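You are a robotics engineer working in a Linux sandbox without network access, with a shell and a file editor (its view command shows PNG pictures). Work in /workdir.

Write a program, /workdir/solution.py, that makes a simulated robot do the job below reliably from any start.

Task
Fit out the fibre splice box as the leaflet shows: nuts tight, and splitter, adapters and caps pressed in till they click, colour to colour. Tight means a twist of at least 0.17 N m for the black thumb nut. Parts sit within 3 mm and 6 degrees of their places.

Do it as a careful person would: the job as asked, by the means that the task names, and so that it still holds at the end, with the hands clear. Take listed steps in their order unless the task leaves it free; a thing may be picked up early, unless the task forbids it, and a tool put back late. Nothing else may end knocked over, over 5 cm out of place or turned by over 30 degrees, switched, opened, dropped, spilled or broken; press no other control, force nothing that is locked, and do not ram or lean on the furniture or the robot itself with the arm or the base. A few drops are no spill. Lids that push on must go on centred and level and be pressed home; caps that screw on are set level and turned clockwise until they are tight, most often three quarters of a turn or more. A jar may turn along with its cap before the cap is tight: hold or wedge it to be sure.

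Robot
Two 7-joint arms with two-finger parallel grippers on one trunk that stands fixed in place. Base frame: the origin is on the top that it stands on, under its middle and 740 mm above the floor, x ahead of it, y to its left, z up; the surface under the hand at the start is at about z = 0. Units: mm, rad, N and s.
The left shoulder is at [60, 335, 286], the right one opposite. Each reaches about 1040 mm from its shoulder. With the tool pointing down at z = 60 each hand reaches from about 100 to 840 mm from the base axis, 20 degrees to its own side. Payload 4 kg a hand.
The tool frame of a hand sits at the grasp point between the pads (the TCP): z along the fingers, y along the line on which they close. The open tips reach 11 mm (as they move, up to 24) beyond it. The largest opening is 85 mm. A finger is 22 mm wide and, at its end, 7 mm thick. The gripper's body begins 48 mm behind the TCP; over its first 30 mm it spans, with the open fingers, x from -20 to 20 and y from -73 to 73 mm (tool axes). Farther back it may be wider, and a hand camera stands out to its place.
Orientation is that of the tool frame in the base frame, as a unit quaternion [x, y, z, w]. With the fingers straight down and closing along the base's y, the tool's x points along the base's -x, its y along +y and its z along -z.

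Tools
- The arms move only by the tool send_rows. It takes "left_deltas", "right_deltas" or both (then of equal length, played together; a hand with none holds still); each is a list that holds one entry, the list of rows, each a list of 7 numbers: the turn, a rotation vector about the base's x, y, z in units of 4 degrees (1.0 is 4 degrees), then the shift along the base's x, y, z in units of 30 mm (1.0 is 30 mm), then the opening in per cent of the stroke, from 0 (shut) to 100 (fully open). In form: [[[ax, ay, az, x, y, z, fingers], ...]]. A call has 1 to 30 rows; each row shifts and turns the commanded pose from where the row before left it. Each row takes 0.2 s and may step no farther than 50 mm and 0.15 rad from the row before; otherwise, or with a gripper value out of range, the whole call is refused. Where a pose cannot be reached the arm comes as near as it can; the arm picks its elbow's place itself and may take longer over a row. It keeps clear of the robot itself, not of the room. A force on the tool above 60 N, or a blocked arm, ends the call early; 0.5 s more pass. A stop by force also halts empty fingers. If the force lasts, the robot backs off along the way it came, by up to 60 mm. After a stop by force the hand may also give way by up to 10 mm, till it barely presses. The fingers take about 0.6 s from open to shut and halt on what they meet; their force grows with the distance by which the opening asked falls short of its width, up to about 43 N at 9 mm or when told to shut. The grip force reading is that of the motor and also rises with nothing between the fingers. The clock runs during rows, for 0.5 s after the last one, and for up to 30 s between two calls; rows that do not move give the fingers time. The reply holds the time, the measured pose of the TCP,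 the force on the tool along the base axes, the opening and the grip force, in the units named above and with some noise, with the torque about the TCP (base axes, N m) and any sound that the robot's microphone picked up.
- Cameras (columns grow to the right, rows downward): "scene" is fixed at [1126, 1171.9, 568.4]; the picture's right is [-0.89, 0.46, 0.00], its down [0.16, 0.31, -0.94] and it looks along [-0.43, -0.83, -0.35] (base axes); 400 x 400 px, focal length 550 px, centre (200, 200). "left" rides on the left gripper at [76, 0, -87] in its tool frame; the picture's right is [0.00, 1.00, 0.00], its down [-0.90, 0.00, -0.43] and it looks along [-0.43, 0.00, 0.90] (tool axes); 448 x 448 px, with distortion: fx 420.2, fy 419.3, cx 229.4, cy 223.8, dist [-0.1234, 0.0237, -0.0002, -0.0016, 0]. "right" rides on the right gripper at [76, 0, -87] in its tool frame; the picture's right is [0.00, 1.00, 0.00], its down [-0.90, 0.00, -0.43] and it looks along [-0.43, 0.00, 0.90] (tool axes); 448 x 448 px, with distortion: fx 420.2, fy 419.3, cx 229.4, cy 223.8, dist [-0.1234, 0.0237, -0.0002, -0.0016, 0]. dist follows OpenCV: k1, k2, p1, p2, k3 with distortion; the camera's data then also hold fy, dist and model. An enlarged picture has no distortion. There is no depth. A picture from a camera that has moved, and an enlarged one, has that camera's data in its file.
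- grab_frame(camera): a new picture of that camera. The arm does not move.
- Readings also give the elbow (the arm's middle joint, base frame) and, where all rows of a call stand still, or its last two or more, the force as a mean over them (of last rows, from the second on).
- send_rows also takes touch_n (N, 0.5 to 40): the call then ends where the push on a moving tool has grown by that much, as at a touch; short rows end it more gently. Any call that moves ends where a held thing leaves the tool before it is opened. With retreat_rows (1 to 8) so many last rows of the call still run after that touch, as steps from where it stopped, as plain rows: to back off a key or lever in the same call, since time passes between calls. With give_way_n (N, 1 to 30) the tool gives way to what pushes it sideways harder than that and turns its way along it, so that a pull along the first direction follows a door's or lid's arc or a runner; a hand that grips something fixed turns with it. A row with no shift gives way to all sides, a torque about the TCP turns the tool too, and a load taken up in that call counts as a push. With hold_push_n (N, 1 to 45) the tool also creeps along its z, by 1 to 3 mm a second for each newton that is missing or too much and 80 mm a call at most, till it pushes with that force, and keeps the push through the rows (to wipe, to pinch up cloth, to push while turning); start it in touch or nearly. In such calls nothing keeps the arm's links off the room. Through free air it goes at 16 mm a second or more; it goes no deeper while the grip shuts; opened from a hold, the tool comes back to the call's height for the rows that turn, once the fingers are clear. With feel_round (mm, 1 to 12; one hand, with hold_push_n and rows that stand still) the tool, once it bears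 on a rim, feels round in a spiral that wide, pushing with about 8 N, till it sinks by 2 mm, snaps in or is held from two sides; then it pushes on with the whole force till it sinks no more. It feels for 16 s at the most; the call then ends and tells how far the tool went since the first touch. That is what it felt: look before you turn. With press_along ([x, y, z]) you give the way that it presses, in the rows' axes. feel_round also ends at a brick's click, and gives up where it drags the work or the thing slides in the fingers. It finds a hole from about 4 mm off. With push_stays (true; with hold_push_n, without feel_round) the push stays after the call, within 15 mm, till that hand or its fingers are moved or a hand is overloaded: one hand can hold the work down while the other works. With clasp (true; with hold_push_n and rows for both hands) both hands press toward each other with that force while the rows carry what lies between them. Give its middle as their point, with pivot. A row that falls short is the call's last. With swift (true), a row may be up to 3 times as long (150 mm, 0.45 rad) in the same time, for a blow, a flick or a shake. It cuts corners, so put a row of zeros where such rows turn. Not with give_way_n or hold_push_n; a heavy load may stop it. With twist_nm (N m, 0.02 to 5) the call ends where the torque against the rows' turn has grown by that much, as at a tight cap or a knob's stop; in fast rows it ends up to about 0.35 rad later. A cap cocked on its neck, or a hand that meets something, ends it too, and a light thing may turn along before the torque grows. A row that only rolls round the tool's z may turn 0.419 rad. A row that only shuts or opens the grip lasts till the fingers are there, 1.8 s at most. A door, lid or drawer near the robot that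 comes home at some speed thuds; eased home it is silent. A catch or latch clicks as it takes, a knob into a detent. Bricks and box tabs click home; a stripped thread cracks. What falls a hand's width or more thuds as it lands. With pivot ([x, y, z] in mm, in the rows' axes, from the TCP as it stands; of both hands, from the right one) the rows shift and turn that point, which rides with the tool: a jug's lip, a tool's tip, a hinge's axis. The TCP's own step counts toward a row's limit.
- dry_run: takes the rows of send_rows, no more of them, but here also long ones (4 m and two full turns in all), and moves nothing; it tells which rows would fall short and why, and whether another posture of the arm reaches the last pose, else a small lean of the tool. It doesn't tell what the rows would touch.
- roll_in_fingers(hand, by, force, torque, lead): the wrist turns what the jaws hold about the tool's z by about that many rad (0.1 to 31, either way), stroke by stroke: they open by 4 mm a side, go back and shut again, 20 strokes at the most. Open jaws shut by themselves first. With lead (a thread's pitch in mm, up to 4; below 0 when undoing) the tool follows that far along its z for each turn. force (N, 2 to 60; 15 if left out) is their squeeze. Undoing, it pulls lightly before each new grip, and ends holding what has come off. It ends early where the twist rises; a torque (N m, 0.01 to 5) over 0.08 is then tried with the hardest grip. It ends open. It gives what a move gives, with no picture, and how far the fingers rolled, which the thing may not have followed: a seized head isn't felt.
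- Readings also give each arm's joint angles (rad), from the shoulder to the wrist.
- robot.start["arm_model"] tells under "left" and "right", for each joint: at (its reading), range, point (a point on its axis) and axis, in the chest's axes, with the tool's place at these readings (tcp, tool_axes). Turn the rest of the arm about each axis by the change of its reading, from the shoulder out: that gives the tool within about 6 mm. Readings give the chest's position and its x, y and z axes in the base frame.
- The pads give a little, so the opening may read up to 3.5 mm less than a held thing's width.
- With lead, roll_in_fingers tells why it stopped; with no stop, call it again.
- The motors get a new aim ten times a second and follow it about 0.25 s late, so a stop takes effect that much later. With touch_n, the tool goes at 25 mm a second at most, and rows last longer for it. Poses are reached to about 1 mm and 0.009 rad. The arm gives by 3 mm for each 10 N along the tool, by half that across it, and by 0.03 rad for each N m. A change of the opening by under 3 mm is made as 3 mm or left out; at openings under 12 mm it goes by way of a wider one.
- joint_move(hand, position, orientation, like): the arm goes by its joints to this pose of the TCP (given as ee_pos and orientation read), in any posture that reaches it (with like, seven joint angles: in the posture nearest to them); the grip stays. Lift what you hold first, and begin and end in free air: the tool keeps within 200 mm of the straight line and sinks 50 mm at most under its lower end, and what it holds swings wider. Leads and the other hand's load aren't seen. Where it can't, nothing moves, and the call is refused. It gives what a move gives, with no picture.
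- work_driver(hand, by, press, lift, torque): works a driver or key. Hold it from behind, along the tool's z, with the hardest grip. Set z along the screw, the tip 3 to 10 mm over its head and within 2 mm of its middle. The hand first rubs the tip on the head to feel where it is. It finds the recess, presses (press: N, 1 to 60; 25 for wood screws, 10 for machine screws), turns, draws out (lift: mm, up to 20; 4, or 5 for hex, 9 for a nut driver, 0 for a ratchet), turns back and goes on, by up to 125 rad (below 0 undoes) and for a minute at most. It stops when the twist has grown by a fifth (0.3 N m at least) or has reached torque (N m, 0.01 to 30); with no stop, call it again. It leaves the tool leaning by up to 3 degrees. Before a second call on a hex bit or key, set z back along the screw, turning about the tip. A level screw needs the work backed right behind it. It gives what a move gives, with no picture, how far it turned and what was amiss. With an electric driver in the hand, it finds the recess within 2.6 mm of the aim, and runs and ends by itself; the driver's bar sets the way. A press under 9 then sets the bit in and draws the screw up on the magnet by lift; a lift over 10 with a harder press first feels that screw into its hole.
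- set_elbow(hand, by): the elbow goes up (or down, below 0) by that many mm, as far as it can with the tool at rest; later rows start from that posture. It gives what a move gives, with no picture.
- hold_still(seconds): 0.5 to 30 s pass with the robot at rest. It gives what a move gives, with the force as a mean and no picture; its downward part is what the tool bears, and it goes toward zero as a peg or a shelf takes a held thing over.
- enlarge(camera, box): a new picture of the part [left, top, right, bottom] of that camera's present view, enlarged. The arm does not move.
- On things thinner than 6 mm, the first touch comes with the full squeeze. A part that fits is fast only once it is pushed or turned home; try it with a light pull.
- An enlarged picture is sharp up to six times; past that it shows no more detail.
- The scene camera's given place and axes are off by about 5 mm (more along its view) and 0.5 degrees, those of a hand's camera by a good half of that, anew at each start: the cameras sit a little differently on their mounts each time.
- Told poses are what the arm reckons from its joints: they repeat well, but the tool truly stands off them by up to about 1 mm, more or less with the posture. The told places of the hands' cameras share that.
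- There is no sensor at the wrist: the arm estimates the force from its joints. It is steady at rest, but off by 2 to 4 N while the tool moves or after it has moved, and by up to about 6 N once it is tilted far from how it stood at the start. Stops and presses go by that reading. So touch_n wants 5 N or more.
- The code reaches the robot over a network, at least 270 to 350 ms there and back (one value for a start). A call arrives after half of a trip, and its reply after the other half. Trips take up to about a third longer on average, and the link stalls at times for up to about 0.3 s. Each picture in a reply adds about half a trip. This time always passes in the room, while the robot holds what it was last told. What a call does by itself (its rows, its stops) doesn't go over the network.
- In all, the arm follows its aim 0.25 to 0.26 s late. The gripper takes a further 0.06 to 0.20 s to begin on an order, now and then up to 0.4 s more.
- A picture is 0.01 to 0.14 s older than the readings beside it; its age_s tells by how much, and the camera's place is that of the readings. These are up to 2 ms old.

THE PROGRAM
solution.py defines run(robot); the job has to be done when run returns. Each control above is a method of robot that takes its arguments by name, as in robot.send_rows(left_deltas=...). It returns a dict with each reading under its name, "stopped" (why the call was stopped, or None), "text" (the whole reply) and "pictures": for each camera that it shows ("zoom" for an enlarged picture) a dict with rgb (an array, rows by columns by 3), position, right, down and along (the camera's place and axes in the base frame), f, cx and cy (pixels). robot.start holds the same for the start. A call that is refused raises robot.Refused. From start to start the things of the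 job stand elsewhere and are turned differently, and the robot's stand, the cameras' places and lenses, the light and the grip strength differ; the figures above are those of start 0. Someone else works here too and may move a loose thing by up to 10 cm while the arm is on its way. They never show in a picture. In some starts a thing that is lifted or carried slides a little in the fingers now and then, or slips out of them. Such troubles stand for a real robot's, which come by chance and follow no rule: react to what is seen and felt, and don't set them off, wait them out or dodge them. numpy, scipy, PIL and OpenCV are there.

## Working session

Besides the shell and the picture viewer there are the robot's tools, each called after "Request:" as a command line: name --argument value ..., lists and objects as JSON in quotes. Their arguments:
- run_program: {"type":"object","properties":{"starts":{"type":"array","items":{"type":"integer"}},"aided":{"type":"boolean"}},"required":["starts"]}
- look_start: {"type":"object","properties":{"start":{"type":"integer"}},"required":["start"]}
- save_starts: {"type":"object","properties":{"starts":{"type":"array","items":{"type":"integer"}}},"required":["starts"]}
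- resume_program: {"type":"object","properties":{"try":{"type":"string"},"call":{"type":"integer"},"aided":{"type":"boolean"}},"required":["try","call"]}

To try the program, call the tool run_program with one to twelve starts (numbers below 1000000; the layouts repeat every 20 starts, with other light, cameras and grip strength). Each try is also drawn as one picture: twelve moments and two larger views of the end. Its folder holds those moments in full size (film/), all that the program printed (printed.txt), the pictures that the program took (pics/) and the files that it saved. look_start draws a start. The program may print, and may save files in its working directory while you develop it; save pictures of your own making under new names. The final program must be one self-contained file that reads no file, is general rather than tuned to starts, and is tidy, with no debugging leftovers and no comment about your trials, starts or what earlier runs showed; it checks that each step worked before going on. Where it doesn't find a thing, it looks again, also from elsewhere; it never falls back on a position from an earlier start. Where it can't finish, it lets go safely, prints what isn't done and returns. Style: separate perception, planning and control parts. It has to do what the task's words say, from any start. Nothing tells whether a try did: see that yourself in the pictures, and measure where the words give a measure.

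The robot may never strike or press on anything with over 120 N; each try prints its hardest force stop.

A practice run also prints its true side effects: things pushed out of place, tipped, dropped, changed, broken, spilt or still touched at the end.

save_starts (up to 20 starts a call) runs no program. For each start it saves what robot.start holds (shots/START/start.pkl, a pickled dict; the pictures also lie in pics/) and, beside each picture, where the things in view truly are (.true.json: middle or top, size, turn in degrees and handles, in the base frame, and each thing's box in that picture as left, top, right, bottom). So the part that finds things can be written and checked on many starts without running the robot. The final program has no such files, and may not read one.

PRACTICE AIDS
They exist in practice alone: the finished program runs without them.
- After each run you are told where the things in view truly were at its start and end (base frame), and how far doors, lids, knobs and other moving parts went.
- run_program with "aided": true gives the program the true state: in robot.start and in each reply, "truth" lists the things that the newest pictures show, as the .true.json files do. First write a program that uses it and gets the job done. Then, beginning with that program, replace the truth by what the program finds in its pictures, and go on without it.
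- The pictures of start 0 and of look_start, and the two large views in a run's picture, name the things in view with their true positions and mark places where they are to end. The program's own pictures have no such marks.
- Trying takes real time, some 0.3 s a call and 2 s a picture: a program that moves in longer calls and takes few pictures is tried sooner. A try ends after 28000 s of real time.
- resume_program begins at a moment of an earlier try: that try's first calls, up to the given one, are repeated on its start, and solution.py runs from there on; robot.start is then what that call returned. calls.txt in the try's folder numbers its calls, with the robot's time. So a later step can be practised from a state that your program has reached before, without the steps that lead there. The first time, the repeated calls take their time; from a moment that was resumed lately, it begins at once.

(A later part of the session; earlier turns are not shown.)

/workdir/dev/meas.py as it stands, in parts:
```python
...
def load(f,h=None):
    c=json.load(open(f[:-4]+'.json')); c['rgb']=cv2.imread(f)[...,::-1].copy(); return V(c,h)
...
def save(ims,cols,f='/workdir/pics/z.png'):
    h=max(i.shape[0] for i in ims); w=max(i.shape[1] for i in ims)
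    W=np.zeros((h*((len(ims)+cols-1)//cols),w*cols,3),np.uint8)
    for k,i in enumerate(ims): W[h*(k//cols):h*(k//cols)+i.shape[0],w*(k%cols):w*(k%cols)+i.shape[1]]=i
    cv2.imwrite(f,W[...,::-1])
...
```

```bash
cd /workdir; ls -la . src dev runs | head -100; cat src/00_head.py
```

```text
.:
total 44
drwxr-xr-x  8 agent agent 4096 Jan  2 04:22 .
drwxr-xr-x 22 root  root  4096 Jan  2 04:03 ..
drwxr-xr-x  2 agent agent 4096 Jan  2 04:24 dev
drwxr-xr-x  2 agent agent 4096 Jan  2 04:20 pics
drwxr-xr-x 20 agent agent 4096 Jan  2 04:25 runs
drwxr-xr-x 22 agent agent 4096 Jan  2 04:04 shots
-rw-r--r--  1 agent agent 6850 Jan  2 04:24 solution.py
drwxr-xr-x  2 agent agent 4096 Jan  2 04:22 src
drwxr-xr-x  3 agent agent 4096 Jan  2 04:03 start0

dev:
total 64
drwxr-xr-x 2 agent agent 4096 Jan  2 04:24 .
drwxr-xr-x 8 agent agent 4096 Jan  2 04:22 ..
-rw-r--r-- 1 agent agent  324 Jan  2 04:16 cal0.pkl
-rw-r--r-- 1 agent agent 9013 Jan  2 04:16 cal1.pkl
-rw-r--r-- 1 agent agent 2781 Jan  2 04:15 m1.py
-rw-r--r-- 1 agent agent 2038 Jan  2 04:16 m2.py
-rw-r--r-- 1 agent agent 3778 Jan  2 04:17 m3.py
-rw-r--r-- 1 agent agent 2020 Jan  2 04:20 m4.py
-rw-r--r-- 1 agent agent 4636 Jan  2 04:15 meas.py
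-rw-r--r-- 1 agent agent 2215 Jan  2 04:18 mini.py
-rw-r--r-- 1 agent agent  688 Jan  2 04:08 mont.py
-rw-r--r-- 1 agent agent 4574 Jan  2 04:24 tmp_motion.py

runs:
total 80
drwxr-xr-x 20 agent agent 4096 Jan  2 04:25 .
drwxr-xr-x  8 agent agent 4096 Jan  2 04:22 ..
drwxr-xr-x  3 agent agent 4096 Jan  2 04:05 002_start1
drwxr-xr-x  4 agent agent 4096 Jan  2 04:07 003_start0
drwxr-xr-x  4 agent agent 4096 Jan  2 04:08 004_start0
drwxr-xr-x  4 agent agent 4096 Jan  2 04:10 005_start0
drwxr-xr-x  4 agent agent 4096 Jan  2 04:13 006_start0
drwxr-xr-x  4 agent agent 4096 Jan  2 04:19 007_start0
drwxr-xr-x  4 agent agent 4096 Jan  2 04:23 008_start2
drwxr-xr-x  4 agent agent 4096 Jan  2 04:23 008_start5
drwxr-xr-x  4 agent agent 4096 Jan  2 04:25 009_start1
drwxr-xr-x  4 agent agent 4096 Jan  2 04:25 009_start10
drwxr-xr-x  4 agent agent 4096 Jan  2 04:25 009_start13
drwxr-xr-x  4 agent agent 4096 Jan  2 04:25 009_start14
drwxr-xr-x  4 agent agent 4096 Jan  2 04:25 009_start18
drwxr-xr-x  4 agent agent 4096 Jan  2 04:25 009_start19
drwxr-xr-x  4 agent agent 4096 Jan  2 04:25 009_start2
drwxr-xr-x  4 agent agent 4096 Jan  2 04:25 009_start5
drwxr-xr-x  4 agent agent 4096 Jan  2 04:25 009_start7
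drwxr-xr-x  4 agent agent 4096 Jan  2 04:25 009_start9

src:
total 12
drwxr-xr-x 2 agent agent 4096 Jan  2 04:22 .
drwxr-xr-x 8 agent agent 4096 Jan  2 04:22 ..
-rw-r--r-- 1 agent agent 2276 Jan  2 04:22 00_head.py
"""Fits out the fibre splice box as its leaflet shows, with two arms and their hand cameras.

The file has five parts: geometry, shapes, perception, planning and control. `run` is at its end.
Lengths are in mm, and poses are 4 x 4 matrices in the base frame unless a name says otherwise.
"""
import itertools
import math
from dataclasses import dataclass, field
from functools import cached_property, lru_cache

import cv2
import numpy as np
from scipy.spatial import ConvexHull
from scipy.spatial.transform import Rotation

HANDS = ("left", "right")


# ======================================================================================
# Geometry
# ======================================================================================

def frame(rotation=None, origin=(0, 0, 0)):
    pose = np.eye(4)
    if rotation is not None:
        pose[:3, :3] = rotation
    pose[:3, 3] = origin
    return pose


def shift(x, y, z):
    return frame(origin=(x, y, z))


def turn(axis, degrees):
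    return frame(Rotation.from_euler(axis, degrees, degrees=True).as_matrix())


def twist(vector):
    """The pose for a shift (first three numbers) and a rotation vector (last three)."""
    return frame(cv2.Rodrigues(np.array(vector[3:], float))[0], vector[:3])


def untwist(pose):
    return np.r_[pose[:3, 3], Rotation.from_matrix(pose[:3, :3]).as_rotvec()]


def inverse(pose):
    return frame(pose[:3, :3].T, -pose[:3, :3].T @ pose[:3, 3])


def apply(pose, points):
    return np.asarray(points, float) @ pose[:3, :3].T + pose[:3, 3]


def unit(vectors):
    return vectors / np.maximum(np.linalg.norm(vectors, axis=-1, keepdims=True), 1e-9)


def heading(vector):
    return math.degrees(math.atan2(vector[1], vector[0]))


def angle_between(a, b):
    return math.degrees(math.acos(np.clip(np.dot(unit(np.asarray(a, float)), unit(np.asarray(b, float))), -1, 1)))


def distance(a, b):
    return float(np.linalg.norm(a[:3, 3] - b[:3, 3]))


def raised(pose, height):
    return shift(0, 0, height) @ pose


def at_height(pose, height):
    return raised(pose, height - pose[2, 3])


def fingers_down(x, y, z, yaw):
    """The tool pose with the fingers straight down and the camera looking towards `yaw`."""
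    return shift(x, y, z) @ turn("z", yaw) @ turn("y", 180)
```

```bash
cd /workdir; cat dev/tmp_motion.py; cat dev/mont.py; cat dev/meas.py
```

```text
class Kinematics:
    WRIST = 309.5
    def __init__(self, start, hand):
        model = start["arm_model"][hand]
        chest = frame(np.array(start["chest axes"]).T, start["chest position"])
        self.zero = np.array(model["at"])
        self.limits = np.array(model["range"])
        self.points = apply(chest, model["point"])
        self.axes = unit(np.array(model["axis"]) @ chest[:3, :3].T)
        self.tool = chest @ frame(Rotation.from_matrix(np.array(model["tool_axes"]).T).as_matrix(), model["tcp"])
        self.shoulder = self.points[1]

    def forward(self, joints):
        """The tool's pose and the Jacobian at these joint angles."""
        pose, points, axes = np.eye(4), [], []
        for point, axis, angle in zip(self.points, self.axes, joints - self.zero):
            points.append(apply(pose, point))
            axes.append(pose[:3, :3] @ axis)
            rotation = cv2.Rodrigues(axis * angle)[0]
            pose = pose @ frame(rotation, point - rotation @ point)
        pose = pose @ self.tool
        return pose, np.c_[np.cross(axes, pose[:3, 3] - points), axes].T

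    def solve(self, pose):
        """Joint angles with the elbow up for a tool pose, or None."""
        wrist = apply(pose, (0, 0, -self.WRIST)) - self.shoulder
        if not 255 < np.linalg.norm(wrist) < 722:
            return None
        joints = np.array([math.atan2(wrist[1], wrist[0]) * self.axes[0][2], 0.5, 0, 1.6, 0, 1.0, 0])
        free, scale = [0, 1, 3, 4, 5, 6], np.array([1, 1, 1, 300, 300, 300])
        seed = self.forward(joints)[0]
        side = seed[:3, :3].T @ pose[:3, 0]
        joints[6] = math.atan2(side[1], side[0]) * np.sign(self.axes[6] @ self.tool[:3, 2])
        for _ in range(30):
            now, jacobian = self.forward(joints)
            error = np.r_[pose[:3, 3] - now[:3, 3], Rotation.from_matrix(pose[:3, :3] @ now[:3, :3].T).as_rotvec()] * scale
            if np.linalg.norm(error) < 1:
                joints[6] = (joints[6] + math.pi) % (2 * math.pi) - math.pi
                return joints
            a = jacobian[:, free] * scale[:, None]
            step = np.linalg.solve(a.T @ a + 100 * np.eye(6), a.T @ error)
            joints[free] += step / max(1, np.abs(step).max() / 0.4)
        return None

class Arm:
    def __init__(self, robot, hand):
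        self.robot, self.hand, self.reply, self.kin = robot, hand, robot.start, Kinematics(robot.start, hand)
    @property
    def pose(self): return frame(Rotation.from_quat(self.reply[self.hand+"_orientation"]).as_matrix(), self.reply[self.hand+"_ee_pos"])
    @property
    def joints(self): return np.array(self.reply[self.hand+"_joint angles"])
    def go(self, goal):
        q0,q1=self.joints,self.kin.solve(goal); a=self.pose
        if q1 is None: print('no ik',goal[:3,3]); return
        q1[6]=np.clip(q1[6],-3.05,3.05)
        Rs=Rotation.from_matrix([self.kin.forward(q0+(q1-q0)*t)[0][:3,:3] for t in np.linspace(0,1,9)])
        yaw=np.unwrap([math.atan2(*R[1::-1,0]) for R in Rs.as_matrix()]); d=yaw[-1]-yaw[0]
        dd=np.radians(heading(goal[:3,0])-heading(a[:3,0])); dd+=2*np.pi*round((d-dd)/2/np.pi)
        dp=goal[:3,3]-a[:3,3]; n=max(2,math.ceil(abs(dd)/0.14),math.ceil(np.linalg.norm(dp)/45))
        rows=[[0,0,np.degrees(dd)/4/n,*(dp/30/n),100]]*n+[[0,0,0,0,0,0,100]]*3
        for k in range(0,len(rows),30): self.reply=self.robot.send_rows(**{self.hand+'_deltas':[rows[k:k+30]]})
        e=untwist(inverse(goal)@self.pose)
        print(self.hand,np.round(goal[:3,3]),'err',e[:3].round(1),np.degrees(e[3:]).round(1),self.joints,q1.round(2),self.reply['stopped'],file=LOG)
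import pickle
def run(robot):
    global LOG; LOG=open('log.txt','w')
    arms={h:Arm(robot,h) for h in HANDS}; out=[]
    box=robot.start['truth'][0]
    def snap(h,tag):
        out.append((h,tag,robot.enlarge(camera=h,box=[0,0,448,448])['pictures']['zoom']))
    for h,s in (('right',-1),('left',1)):
        arms[h].go(at_height(arms[h].pose,340))
    arms['right'].go(fingers_down(460,-400,340,-90))
    for h,s in (('left',1),('right',-1)):
        for x,y,yaw in ((340,30,90),(590,30,90),(600,300,90),(450,330,150),(390,100,180)):
            arms[h].go(fingers_down(x,s*y,340,s*yaw)); snap(h,'survey')
        for yaw,z in ((240,190),(150,150),(60,190)):
            arms[h].go(fingers_down(box['centre'][0],box['centre'][1],z if yaw!=240 else 300,s*yaw))
            if yaw==240: arms[h].go(at_height(arms[h].pose,z))
            snap(h,'cal')
        arms[h].go(fingers_down(460,s*400,300,s*90))
    pickle.dump(out,open('views.pkl','wb')); LOG.close()
import sys,glob
from PIL import Image, ImageDraw
import os
def mont(fs,cols,out,scale=1.0):
    ims=[Image.open(f).convert('RGB') for f in fs]
    w=int(max(i.width for i in ims)*scale); h=int(max(i.height for i in ims)*scale)
    W=Image.new('RGB',(w*cols,h*((len(ims)+cols-1)//cols)))
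    for k,(f,i) in enumerate(zip(fs,ims)):
        if scale!=1: i=i.resize((int(i.width*scale),int(i.height*scale)),Image.LANCZOS)
        ImageDraw.Draw(i).text((2,2),os.path.basename(f)[:-4],fill=(255,0,255))
        W.paste(i,(w*(k%cols),h*(k//cols)))
    W.save(out)
if __name__=='__main__':
    cols=int(sys.argv[1]); scale=float(sys.argv[2]); mont(sys.argv[3:],cols,'/workdir/pics/z.png',scale)
import numpy as np, cv2, pickle, json
from scipy.spatial.transform import Rotation as Rot
from scipy.optimize import least_squares
np.set_printoptions(precision=3,suppress=True,linewidth=200)
def T(R=np.eye(3),p=(0,0,0)):
    M=np.eye(4); M[:3,:3]=R; M[:3,3]=p; return M
def tw(v): return T(Rot.from_rotvec(v[3:6]).as_matrix(),v[:3])
def planar(x,y,yaw,z=0): return T(Rot.from_euler('z',yaw).as_matrix(),(x,y,z))
def ap(M,P): return np.asarray(P)@M[:3,:3].T+M[:3,3]
class V:
    def __init__(s,c,h=None):
        R=np.array([c['right'],c['down'],c['along']]).T; u,_,w=np.linalg.svd(R)
        s.told=T(u@w,c['position']); s.f=c['f']; s.c=np.array([c['cx'],c['cy']])-0.5; s.rgb=c['rgb']; s.h=h; s.pose=s.told
        s.img=s.rgb.astype(np.float32)
    def proj(s,P,pose=None):
        pose=s.pose if pose is None else pose
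        Q=(np.asarray(P)-pose[:3,3])@pose[:3,:3]; return Q[...,:2]/Q[...,2:]*s.f+s.c
    def back(s,uv,z):
        d=np.c_[(np.atleast_2d(uv)-s.c)/s.f,np.ones(len(np.atleast_2d(uv)))]@s.pose[:3,:3].T
        return s.pose[:3,3]+d*((z-s.pose[2,3])/d[:,2:])
def load(f,h=None):
    c=json.load(open(f[:-4]+'.json')); c['rgb']=cv2.imread(f)[...,::-1].copy(); return V(c,h)
def ortho(v,M,xr,yr,z,res,grid=10):
    X,Y=np.meshgrid(np.arange(xr[0],xr[1],res),np.arange(yr[1],yr[0],-res))
    uv=v.proj(ap(M,np.stack([X,Y,np.full_like(X,z)],-1))).astype(np.float32)
    o=cv2.remap(v.rgb,uv[...,0],uv[...,1],cv2.INTER_CUBIC)
    if grid:
        for x in range(int(np.ceil(xr[0]/grid))*grid,int(xr[1]),grid):
            for y in range(int(np.ceil(yr[0]/grid))*grid,int(yr[1])+1,grid):
                cv2.circle(o,(round((x-xr[0])/res),round((yr[1]-y)/res)),2 if x%(5*grid)==0 and y%(5*grid)==0 else 0,(255,0,255),-1)
    return o
def save(ims,cols,f='/workdir/pics/z.png'):
    h=max(i.shape[0] for i in ims); w=max(i.shape[1] for i in ims)
    W=np.zeros((h*((len(ims)+cols-1)//cols),w*cols,3),np.uint8)
    for k,i in enumerate(ims): W[h*(k//cols):h*(k//cols)+i.shape[0],w*(k%cols):w*(k%cols)+i.shape[1]]=i
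    cv2.imwrite(f,W[...,::-1])
def edges(v,uv,n,reach,sign=None):
    s=np.arange(-reach-1.5,reach+1.51,0.5); t=np.c_[-n[:,1],n[:,0]]
    pr=0
    for k in (-1,0,1):
        G=(uv[:,None]+k*t[:,None]+s[None,:,None]*n[:,None]).astype(np.float32)
        pr=pr+cv2.remap(v.img,G[...,0],G[...,1],cv2.INTER_CUBIC)/3
    g=pr[:,4:]-pr[:,:-4]; s=s[2:-2]
    m=np.linalg.norm(g,axis=2)
    if sign is not None: m=m*((g.sum(2)*sign[:,None])>=0)
    pk=(m[:,1:-1]>=m[:,2:])&(m[:,1:-1]>m[:,:-2])
    sc=m[:,1:-1]*pk*np.exp(-0.5*(s[1:-1]/reach)**2)
    i=sc.argmax(1)+1; r=np.arange(len(uv))
    a,b,c=m[r,i-1],m[r,i],m[r,i+1]
    off=s[i]+0.25*(a-c)/np.minimum(a-2*b+c,-1e-6)
    ok=(sc.max(1)>15)&(uv.min(1)>reach+2)&(uv.max(1)<v.img.shape[0]-reach-3)
    return off,ok
def circ(c,r,n=40):
    a=np.arange(n)*2*np.pi/n; return np.c_[c[0]+r*np.cos(a),c[1]+r*np.sin(a),np.full(n,c[2])],np.c_[-np.sin(a),np.cos(a),0*a]
def seg(a,b,n=12):
    a=np.array(a,float);b=np.array(b,float); t=(np.arange(n)+1)/(n+1); return a+t[:,None]*(b-a),np.tile((b-a)/np.linalg.norm(b-a),(n,1))
def rect(cx,cy,hx,hy,z,n=12):
    c=[(cx-hx,cy-hy,z),(cx+hx,cy-hy,z),(cx+hx,cy+hy,z),(cx-hx,cy+hy,z)]
    return cat([seg(c[i],c[(i+1)%4],n) for i in range(4)])
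def cat(L): return np.vstack([l[0] for l in L]),np.vstack([l[1] for l in L])
def fit(views,x0,fn,reaches_mm,prior=None,verbose=True):
    """fn(x,i)->(P,Tn,campose[,sign])"""
    x=np.array(x0,float)
    for rm in reaches_mm:
        obs=[]
        for i,v in enumerate(views):
            o=fn(x,i); P,Tn,pose=o[:3]; uv=v.proj(P,pose); t=v.proj(P+0.1*Tn,pose)-uv; t/=np.linalg.norm(t,axis=1)[:,None]
            n=np.c_[t[:,1],-t[:,0]]; sc=v.f/np.linalg.norm(P.mean(0)-pose[:3,3])
            off,ok=edges(v,uv,n,max(1.5,rm*sc),o[3] if len(o)>3 else None); obs.append((uv+off[:,None]*n,n,ok))
        def res(x,split=False):
            R=[]
            for i,v in enumerate(views):
                P,Tn,pose=fn(x,i)[:3]; q,n,ok=obs[i]; R.append(((v.proj(P,pose)-q)*n).sum(1)[ok])
            if split: return R
            if prior: R.append(prior(x))
            return np.concatenate(R)
        x=least_squares(res,x,loss='cauchy',f_scale=max(0.3,rm*0.6),x_scale='jac',max_nfev=15).x
    R=res(x,True)
    if verbose: print('med res',np.array([np.median(abs(r)) if len(r) else 0 for r in R]).round(2))
    return x,obs
def draw(v,P,pose=None,k=2):
    o=cv2.resize(v.rgb,None,fx=k,fy=k,interpolation=cv2.INTER_CUBIC)
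    for u in v.proj(P,pose): 
        if abs(u).max()<5000: cv2.circle(o,tuple(np.round(((u+0.5)*k-0.5)*8).astype(int)),6,(255,0,255),-1,cv2.LINE_AA,3)
    return o
```

```bash
cd /workdir; cat dev/m3.py; cat dev/mini.py; cat runs/009_start1/log.txt; python3 - <<'E'
import json
for t in json.load(open('shots/0/pics/000_scene.true.json'))if isinstance(json.load(open('shots/0/pics/000_scene.true.json')),list) else [json.load(open('shots/0/pics/000_scene.true.json'))]: print(str(t)[:3000])
E
```

```text
from meas import *
import sys
from scipy.spatial import ConvexHull
xc,_=pickle.load(open('cal1.pkl','rb'))
def L(n,h,run='005'):
    v=load(f'../runs/{run}_start0/pics/{n:03d}_zoom.png',h); v.pose=v.told@tw(xc[0:6] if h=='left' else xc[6:12]); return v
def cyl(r,z0,z1,c=0.5,n=48):
    return np.vstack([circ([0,0,z],rr,n)[0] for z,rr in ((z0,r-c),(z0+c,r),(z1-c,r),(z1,r-c))])
def blk(x0,x1,y0,y1,z0,z1,c=0.5):
    lo=np.array([x0,y0,z0]);hi=np.array([x1,y1,z1]); o=[]
    for s in np.ndindex(2,2,2):
        s=np.array(s); p=np.where(s,hi,lo)
        for k in range(3):
            d=(1-2*s)*c; d[k]=0; o.append(p+d)
    return np.array(o)
def sil(v,pieces):
    uv=[v.proj(p) for p in pieces]; hs=[cv2.convexHull(u.astype(np.float32),returnPoints=False,clockwise=False)[:,0] for u in uv]
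    out=[];base=0
    for k,(u,h) in enumerate(zip(uv,hs)):
        for i,j in zip(h,np.roll(h,-1)):
            n=max(1,int(np.linalg.norm(u[i]-u[j])/6))
            for t in (np.arange(n)+.5)/n:
                q=u[i]*(1-t)+u[j]*t
                if all(cv2.pointPolygonTest(uv[m][hs[m]].astype(np.float32),(float(q[0]),float(q[1])),True)<-1 for m in range(len(uv)) if m!=k): out.append((base+i,base+j,t))
        base+=len(u)
    return np.array(out)
def fitpart(name,vs,guess,d0,model,extra=None,rs=(3,2,1,0.5,0.3),fixed={}):
    keys=list(d0); x=np.r_[np.ravel([(g[0],g[1],np.radians(g[2])) for g in guess]),[d0[k] for k in keys]]; m=3*len(vs); x0=x.copy()
    def geo(x,i):
        d=dict(zip(keys,x[m:])); M=planar(*x[3*i:3*i+3]); return [ap(M,p) for p in model(d)],M,d
    for rm in rs:
        S=[sil(v,geo(x,i)[0]) for i,v in enumerate(vs)]
        def fn(x,i):
            p,M,d=geo(x,i); A=np.vstack(p); a,b,t=A[S[i][:,0].astype(int)],A[S[i][:,1].astype(int)],S[i][:,2:]
            P,Tn=a*(1-t)+b*t,(b-a)/np.linalg.norm(b-a,axis=1)[:,None]
            if extra: e=extra(d); P=np.vstack([P,ap(M,e[0])]); Tn=np.vstack([Tn,e[1]@M[:3,:3].T])
            return P,Tn,vs[i].pose
        if rm>=2:
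            pr=lambda y:(y[m:]-x0[m:])*30
        else: pr=lambda y:(y-x0)*0.3
        x,obs=fit(vs,x,fn,[rm],prior=pr,verbose=rm==rs[-1])
    print(name,x[:m].reshape(-1,3)*[1,1,57.3],{k:round(float(a),2) for k,a in zip(keys,x[m:])})
    return [draw(v,fn(x,i)[0],k=1) for i,v in enumerate(vs)]
if __name__=='__main__':
  ims=[]
  LY=Rot.from_euler('y',-np.pi/2).as_matrix()
  def ad(d): return [p@LY.T+[0,0,11.9] for p in (cyl(d['r'],-6,d['c1'],d['c']),cyl(d['rb'],d['b'],-6,d['cb']),cyl(d['rt'],d['c1'],d['t'],d['ct']))]
  ims+=fitpart('adapter',[L(9,'left'),L(27,'left'),L(30,'left'),L(34,'left')],[(336,95,-22),(622,415,14),(628,73,-105),(628,73,-105)],dict(r=12,c1=6,c=.8,rb=7.8,b=-18,cb=1,rt=7,t=16.5,ct=1),ad)
  ims+=fitpart('cap',[L(18,'left')],[(506,360,0)],dict(r=10.6,h=17),lambda d:[cyl(d['r'],0,d['h'],.7)])
  ims+=fitpart('nut',[L(14,'left'),L(19,'left')],[(346,153,0),(535,278,0)],dict(r=13,h=12,hr=5),lambda d:[cyl(d['r'],0,d['h'],.8)],lambda d:circ([0,0,d['h']],d['hr']))
  ims+=fitpart('drum',[L(52,'right')],[(653,-170,0)],dict(r=22,h=26,hr=5.5),lambda d:[cyl(d['r'],0,d['h'],.3)],lambda d:circ([0,0,d['h']],d['hr']))
  ims+=fitpart('grommet',[L(13,'left'),L(23,'left')],[(373,197,169),(431,420,7)],dict(o=7.5,i=3,w=12,h=26,cw=7.5,ch=24,c=1),lambda d:[blk(d['i'],d['o'],-d['w'],d['w'],0,d['h'],d['c']),blk(-d['o'],-d['i'],-d['w'],d['w'],0,d['h'],d['c']),blk(-4,4,-d['cw'],d['cw'],0,d['ch'],1)])
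  ims+=fitpart('green',[L(55,'right'),L(59,'right')],[(626,-324,85)]*2,dict(l=75,w=28,h=12,t=4,rw=4,hx=64,hr=4.8,wx=38,wr=18),lambda d:[blk(-d['l'],d['l'],-d['w'],d['w'],0,d['t'],.1)]+[blk(-d['l'],d['l'],a,b,0,d['h'],.8) for a,b in ((d['w']-d['rw'],d['w']),(-d['w'],d['rw']-d['w']))],lambda d:cat([circ([s*d['hx'],0,d['t']],d['hr'],20) for s in(-1,1)]))
  save(ims,4)
import numpy as np, math, time
from scipy.spatial.transform import Rotation as Rot
DOWN=np.array([[-1,0,0],[0,1,0],[0,0,-1.]])
def Rz(a): return Rot.from_euler('z',a,degrees=True).as_matrix()
def Ry(a): return Rot.from_euler('y',a,degrees=True).as_matrix()
def Rx(a): return Rot.from_euler('x',a,degrees=True).as_matrix()
class B:
    def __init__(s,robot):
        s.r=robot; s.v=0; s.last=dict(robot.start); s.g={h:min(100,s.last[h+'_finger_gap']/85*100) for h in('left','right')}
    def pose(s,h): return np.array(s.last[h+'_ee_pos'],float),Rot.from_quat(s.last[h+'_orientation']).as_matrix()
    def upd(s,r):
        s.last.update(r); return r
    def go(s,h,p=None,R=None,g=None,step=40,astep=0.14,n=None,**kw):
        p0,R0=s.pose(h)
        p=p0 if p is None else np.array(p,float); R=R0 if R is None else R
        if g is not None: s.g[h]=g
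        rv=Rot.from_matrix(R@R0.T).as_rotvec(); d=p-p0
        n=n or max(1,math.ceil(np.linalg.norm(d)/step),math.ceil(np.linalg.norm(rv)/astep))
        row=list(np.degrees(rv)/4/n)+list(d/30/n)+[s.g[h]]
        while n>0:
            k=min(n,30); n-=k
            r=s.upd(s.r.send_rows(**{h+'_deltas':[[row]*k]},**kw))
            if r['stopped']: print('STOP',r['stopped']); break
        p1,R1=s.pose(h)
        if s.v: print(h,'->',np.round(p,1),'err',np.round(p1-p,1),np.round(np.degrees(Rot.from_matrix(R1@R.T).as_rotvec()),1),'F',r[h+'_wrist_force'],'gap',r[h+'_finger_gap'],'q',r[h+'_joint angles'],list(r['pictures']))
        return r
CAMP=np.array([76,0,-87.]); CAMR=np.array([[0,1,0],[-0.9022,0,-0.4313],[-0.4313,0,0.9022]]).T
def view(b,h,target,dist,R,size,off=(0,-0.15),extra=()):
    d=CAMR@np.array([off[0],off[1],1.]); d/=np.linalg.norm(d)
    p=np.array(target,float)-R@(CAMP+d*dist)
    b.go(h,p,R); b.r.hold_still(seconds=0.5)
    return [zoom(b,h,target,size)]+[zoom(b,h,t,s) for t,s in extra]
def zoom(b,h,target,size):
    p,R=b.pose(h); c=CAMR.T@(R.T@(np.array(target)-p)-CAMP)
    x,y=c[:2]/c[2]; k=1-0.1234*(x*x+y*y)+0.0237*(x*x+y*y)**2
    u,v=229.4+420*x*k,223.8+420*y*k; s=min(447,max(74,420*size/c[2]))
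    l=int(np.clip(u-s/2,0,448-s)); t=int(np.clip(v-s/2,0,448-s))
    return b.r.enlarge(camera=h,box=[l,t,l+int(s),t+int(s)])
right [ 430. -165.  340.] err [ 0.4 -0.3  0.1] [0. 0. 0.] [-0.155  0.311 -0.791  1.478  0.222  1.442  2.503] [0.42 0.22 0.   1.5  0.   1.42 2.72] None
left [490. 236. 340.] err [ 0.1 -0.1 -0.3] [0. 0. 0.] [-0.503  0.613 -1.328  1.354  0.593  1.609  2.395] [ 0.21  0.31  0.    1.38 -0.    1.45  2.93] None
right [ 460. -400.  340.] err [-0.4  0.1  0.2] [0.2 0.  0.1] [-0.456  0.253 -0.368  1.478  0.091  1.429  1.655] [-0.18  0.23  0.    1.49 -0.    1.42  1.75] None
left [340.  30. 340.] err [-0.3  0.1  0.4] [0.  0.2 0.2] [ 0.188  0.356 -0.902  1.457  0.278  1.459  0.483] [ 0.82  0.24  0.    1.48 -0.    1.42  0.75] None
left [590.  30. 340.] err [ 0.2 -0.2 -0.9] [ 0.   0.2 -0. ] [ 0.349  0.873 -0.723  0.513  0.553  1.852  0.878] [ 0.51  0.8   0.    0.54 -0.    1.8   1.06] None
left [600. 300. 340.] err [-0.4  0.   0.1] [-0.2 -0.1 -0.3] [-0.293  0.688 -0.829  0.948  0.49   1.677  1.213] [ 0.05  0.57  0.    0.97 -0.    1.6   1.52] None
left [450. 330. 340.] err [-0.3  0.6  0.2] [ 0.2 -0.1  0. ] [-0.515  0.248 -0.668  1.524  0.159  1.424  0.361] [-0.    0.19  0.    1.54 -0.    1.41  0.53] None
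left [390. 100. 340.] err [-0.1  0.4  0. ] [ 0.1 -0.1  0.1] [ 0.08   0.293 -0.714  1.482  0.192  1.44  -0.798] [ 0.61  0.22  0.    1.51 -0.    1.42 -0.61] None
left [441. -70. 300.] err [ 0.2 -0.1 -0.1] [-0.2  0.  -0.3] [ 0.604  0.641 -0.431  1.03   0.253  1.515 -2.021] [ 0.81  0.6   0.    1.04 -0.    1.5  -1.85] None
left [441. -70. 190.] err [ 0.2 -0.1  0.3] [ 0.1 -0.1  0.2] [ 0.581  0.71  -0.426  1.276  0.291  1.215 -2.066] [ 0.81  0.67  0.    1.29  0.    1.19 -1.86] None
left [441. -70. 150.] err [-0.4 -0.6 -0.3] [ 0.2 -0.1  0.3] [ 0.414  0.85  -0.787  1.323  0.606  1.213 -0.71 ] [ 0.81  0.71  0.    1.34 -0.    1.09 -0.28] None
left [441. -70. 190.] err [ 1.  -1.1  0.7] [-0.1 -0.1 -0. ] [ 0.311  0.946 -1.143  1.251  0.84   1.436  0.724] [ 0.81  0.67  0.    1.28 -0.    1.19  1.29] None
left [460. 400. 300.] err [-0.8  0.5 -0.9] [ 0.3  0.  -0.2] [-1.019  0.639 -1.461  1.571  0.639  1.503  1.107] [-0.18  0.25  0.    1.6  -0.    1.3   1.75] None
right [340. -30. 340.] err [ 1.   0.8 -0.5] [ 0.1 -0.2  0.2] [ 0.347  0.307 -0.651  1.452  0.187  1.449  0.569] [ 0.82  0.24  0.    1.48 -0.    1.42  0.75] None
right [590. -30. 340.] err [-0.5  0.3  0.6] [-0.1 -0.1 -0.1] [ 0.384  0.845 -0.529  0.527  0.401  1.824  0.923] [ 0.51  0.8   0.    0.54 -0.    1.8   1.06] None
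right [ 600. -300.  340.] err [-0.2 -0.1  0.1] [-0.1 -0.2 -0.1] [-0.213  0.632 -0.595  0.962  0.34   1.632  1.306] [ 0.05  0.57  0.    0.97 -0.    1.6   1.52] None
right [ 450. -330.  340.] err [ 0.1 -1.   0.3] [ 0.1 -0.2 -0. ] [-0.326  0.218 -0.414  1.527  0.089  1.419  0.431] [-0.    0.19  0.    1.54 -0.    1.41  0.53] None
right [ 390. -100.  340.] err [ 0.2  0.2 -0.3] [-0.1 -0.1  0.1] [ 0.227  0.258 -0.501  1.485  0.126  1.433 -0.733] [ 0.61  0.22  0.    1.5  -0.    1.42 -0.61] None
right [441. -70. 300.] err [-0.2 -0.9 -0.7] [-0.2 -0.1 -0.4] [ 0.394  0.401 -0.304  1.396  0.119  1.367 -1.74 ] [ 0.6   0.38  0.    1.41 -0.    1.35 -1.64] None
right [442. -69. 190.] err [ 0.6  0.8 -0.2] [0. 0. 0.] [ 0.41   0.494 -0.274  1.625  0.147  1.047 -1.766] [ 0.59  0.48  0.    1.63 -0.    1.04 -1.63] None
right [441. -70. 150.] err [ 0.8  0.4 -0.2] [-0.2 -0.1  0.3] [ 0.169  0.63  -0.67   1.674  0.454  1.    -0.478] [ 0.6   0.53  0.    1.7  -0.    0.92 -0.07] None
right [441. -70. 190.] err [ 0.2 -0.1  0.7] [-0.3 -0.2 -0.4] [-0.042  0.745 -1.117  1.618  0.709  1.232  0.883] [ 0.6   0.47  0.    1.64 -0.    1.03  1.5 ] None
right [ 460. -400.  300.] err [-0.6 -0.5 -0.3] [-0.1 -0.2  0. ] [-0.977  0.52  -1.262  1.569  0.503  1.421  1.246] [-0.18  0.25  0.    1.6  -0.    1.3   1.75] None
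{'time_s': 0.0, 'things': [{'name': 'splice box base', 'centre': [490.0, -20.0, 35.0], 'size': [260.0, 190.0, 69.0], 'yaw': 90.0, 'tilt': 0, 'foot_top_z': [0.0, 69.0], 'box': [154, 187, 263, 246]}, {'name': 'cable grommet', 'centre': [373.0, 197.0, 13.0], 'size': [15.0, 24.0, 26.0], 'yaw': 169.0, 'tilt': 0, 'foot_top_z': [0.0, 26.0], 'box': [286, 232, 296, 246]}, {'name': 'cable grommet', 'centre': [431.0, 420.0, 13.0], 'size': [15.0, 24.0, 26.0], 'yaw': 7.0, 'tilt': 0, 'foot_top_z': [0.0, 26.0], 'box': [325, 277, 339, 294]}, {'name': 'slack fibre drum', 'centre': [653.0, -170.0, 13.0], 'size': [45.0, 43.0, 26.0], 'yaw': -154.0, 'tilt': 0, 'foot_top_z': [0.0, 26.0], 'box': [120, 202, 137, 216]}, {'name': 'blue splice cassette', 'centre': [517.0, -301.0, 6.0], 'size': [150.0, 56.0, 12.0], 'yaw': 111.0, 'tilt': 0, 'foot_top_z': [0.0, 12.0], 'box': [132, 181, 179, 199]}, {'name': 'orange splice cassette', 'centre': [343.0, -122.0, 6.0], 'size': [150.0, 56.0, 12.0], 'yaw': 99.0, 'tilt': 0, 'foot_top_z': [0.0, 12.0], 'box': [213, 188, 258, 210]}, {'name': 'green splice cassette', 'centre': [626.0, -324.0, 6.0], 'size': [150.0, 56.0, 12.0], 'yaw': 85.0, 'tilt': 0, 'foot_top_z': [0.0, 12.0], 'box': [104, 183, 135, 204]}, {'name': 'cassette cover', 'centre': [360.0, -374.0, 9.0], 'size': [150.0, 56.0, 18.0], 'yaw': -25.0, 'tilt': 0, 'foot_top_z': [0.0, 18.0], 'box': [168, 172, 214, 180]}, {'name': 'blue bulkhead adapter', 'centre': [622.0, 415.0, 12.0], 'size': [24.0, 24.0, 35.0], 'yaw': 14.0, 'tilt': 90, 'foot_top_z': [0.0, 24.0], 'box': [242, 300, 260, 314]}, {'name': 'blue sealing cap', 'centre': [506.0, 360.0, 9.0], 'size': [22.0, 21.0, 17.0], 'yaw': -39.0, 'tilt': 0, 'foot_top_z': [0.0, 17.0], 'box': [279, 277, 290, 289]}, {'name': 'green bulkhead adapter', 'centre': [686.0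, 60.0, 12.0], 'size': [24.0, 24.0, 35.0], 'yaw': 21.0, 'tilt': 90, 'foot_top_z': [0.0, 24.0], 'box': [142, 237, 156, 248]}, {'name': 'green sealing cap', 'centre': [433.0, 307.0, 9.0], 'size': [22.0, 21.0, 17.0], 'yaw': -123.0, 'tilt': 0, 'foot_top_z': [0.0, 17.0], 'box': [293, 259, 303, 270]}, {'name': 'red bulkhead adapter', 'centre': [628.0, 73.0, 12.0], 'size': [24.0, 24.0, 35.0], 'yaw': -105.0, 'tilt': 90, 'foot_top_z': [0.0, 24.0], 'box': [168, 235, 179, 246]}, {'name': 'red sealing cap', 'centre': [630.0, -44.0, 9.0], 'size': [22.0, 21.0, 17.0], 'yaw': -126.0, 'tilt': 0, 'foot_top_z': [0.0, 17.0], 'box': [150, 220, 158, 229]}, {'name': 'yellow bulkhead adapter', 'centre': [336.0, 95.0, 12.0], 'size': [24.0, 24.0, 35.0], 'yaw': -22.0, 'tilt': 90, 'foot_top_z': [0.0, 24.0], 'box': [272, 218, 286, 227]}, {'name': 'yellow sealing cap', 'centre': [600.0, 240.0, 9.0], 'size': [22.0, 21.0, 17.0], 'yaw': 81.0, 'tilt': 0, 'foot_top_z': [0.0, 17.0], 'box': [212, 263, 222, 274]}]}
```

View /workdir/start0/pics/000_scene.png

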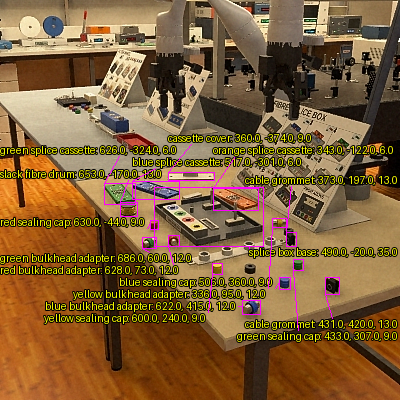

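```bash
cd /workdir; cat > dev/sv.py <<'E'
import sys,pickle; sys.path.insert(0,'dev')
from meas import *
d=pickle.load(open(sys.argv[1],'rb'))
sc=float(sys.argv[2])
save([cv2.resize(c['rgb'],None,fx=sc,fy=sc,interpolation=cv2.INTER_AREA) for h,t,c in d],4)
E
python3 dev/sv.py runs/009_start1/views.pkl 0.75
```

```text
(no output)
```

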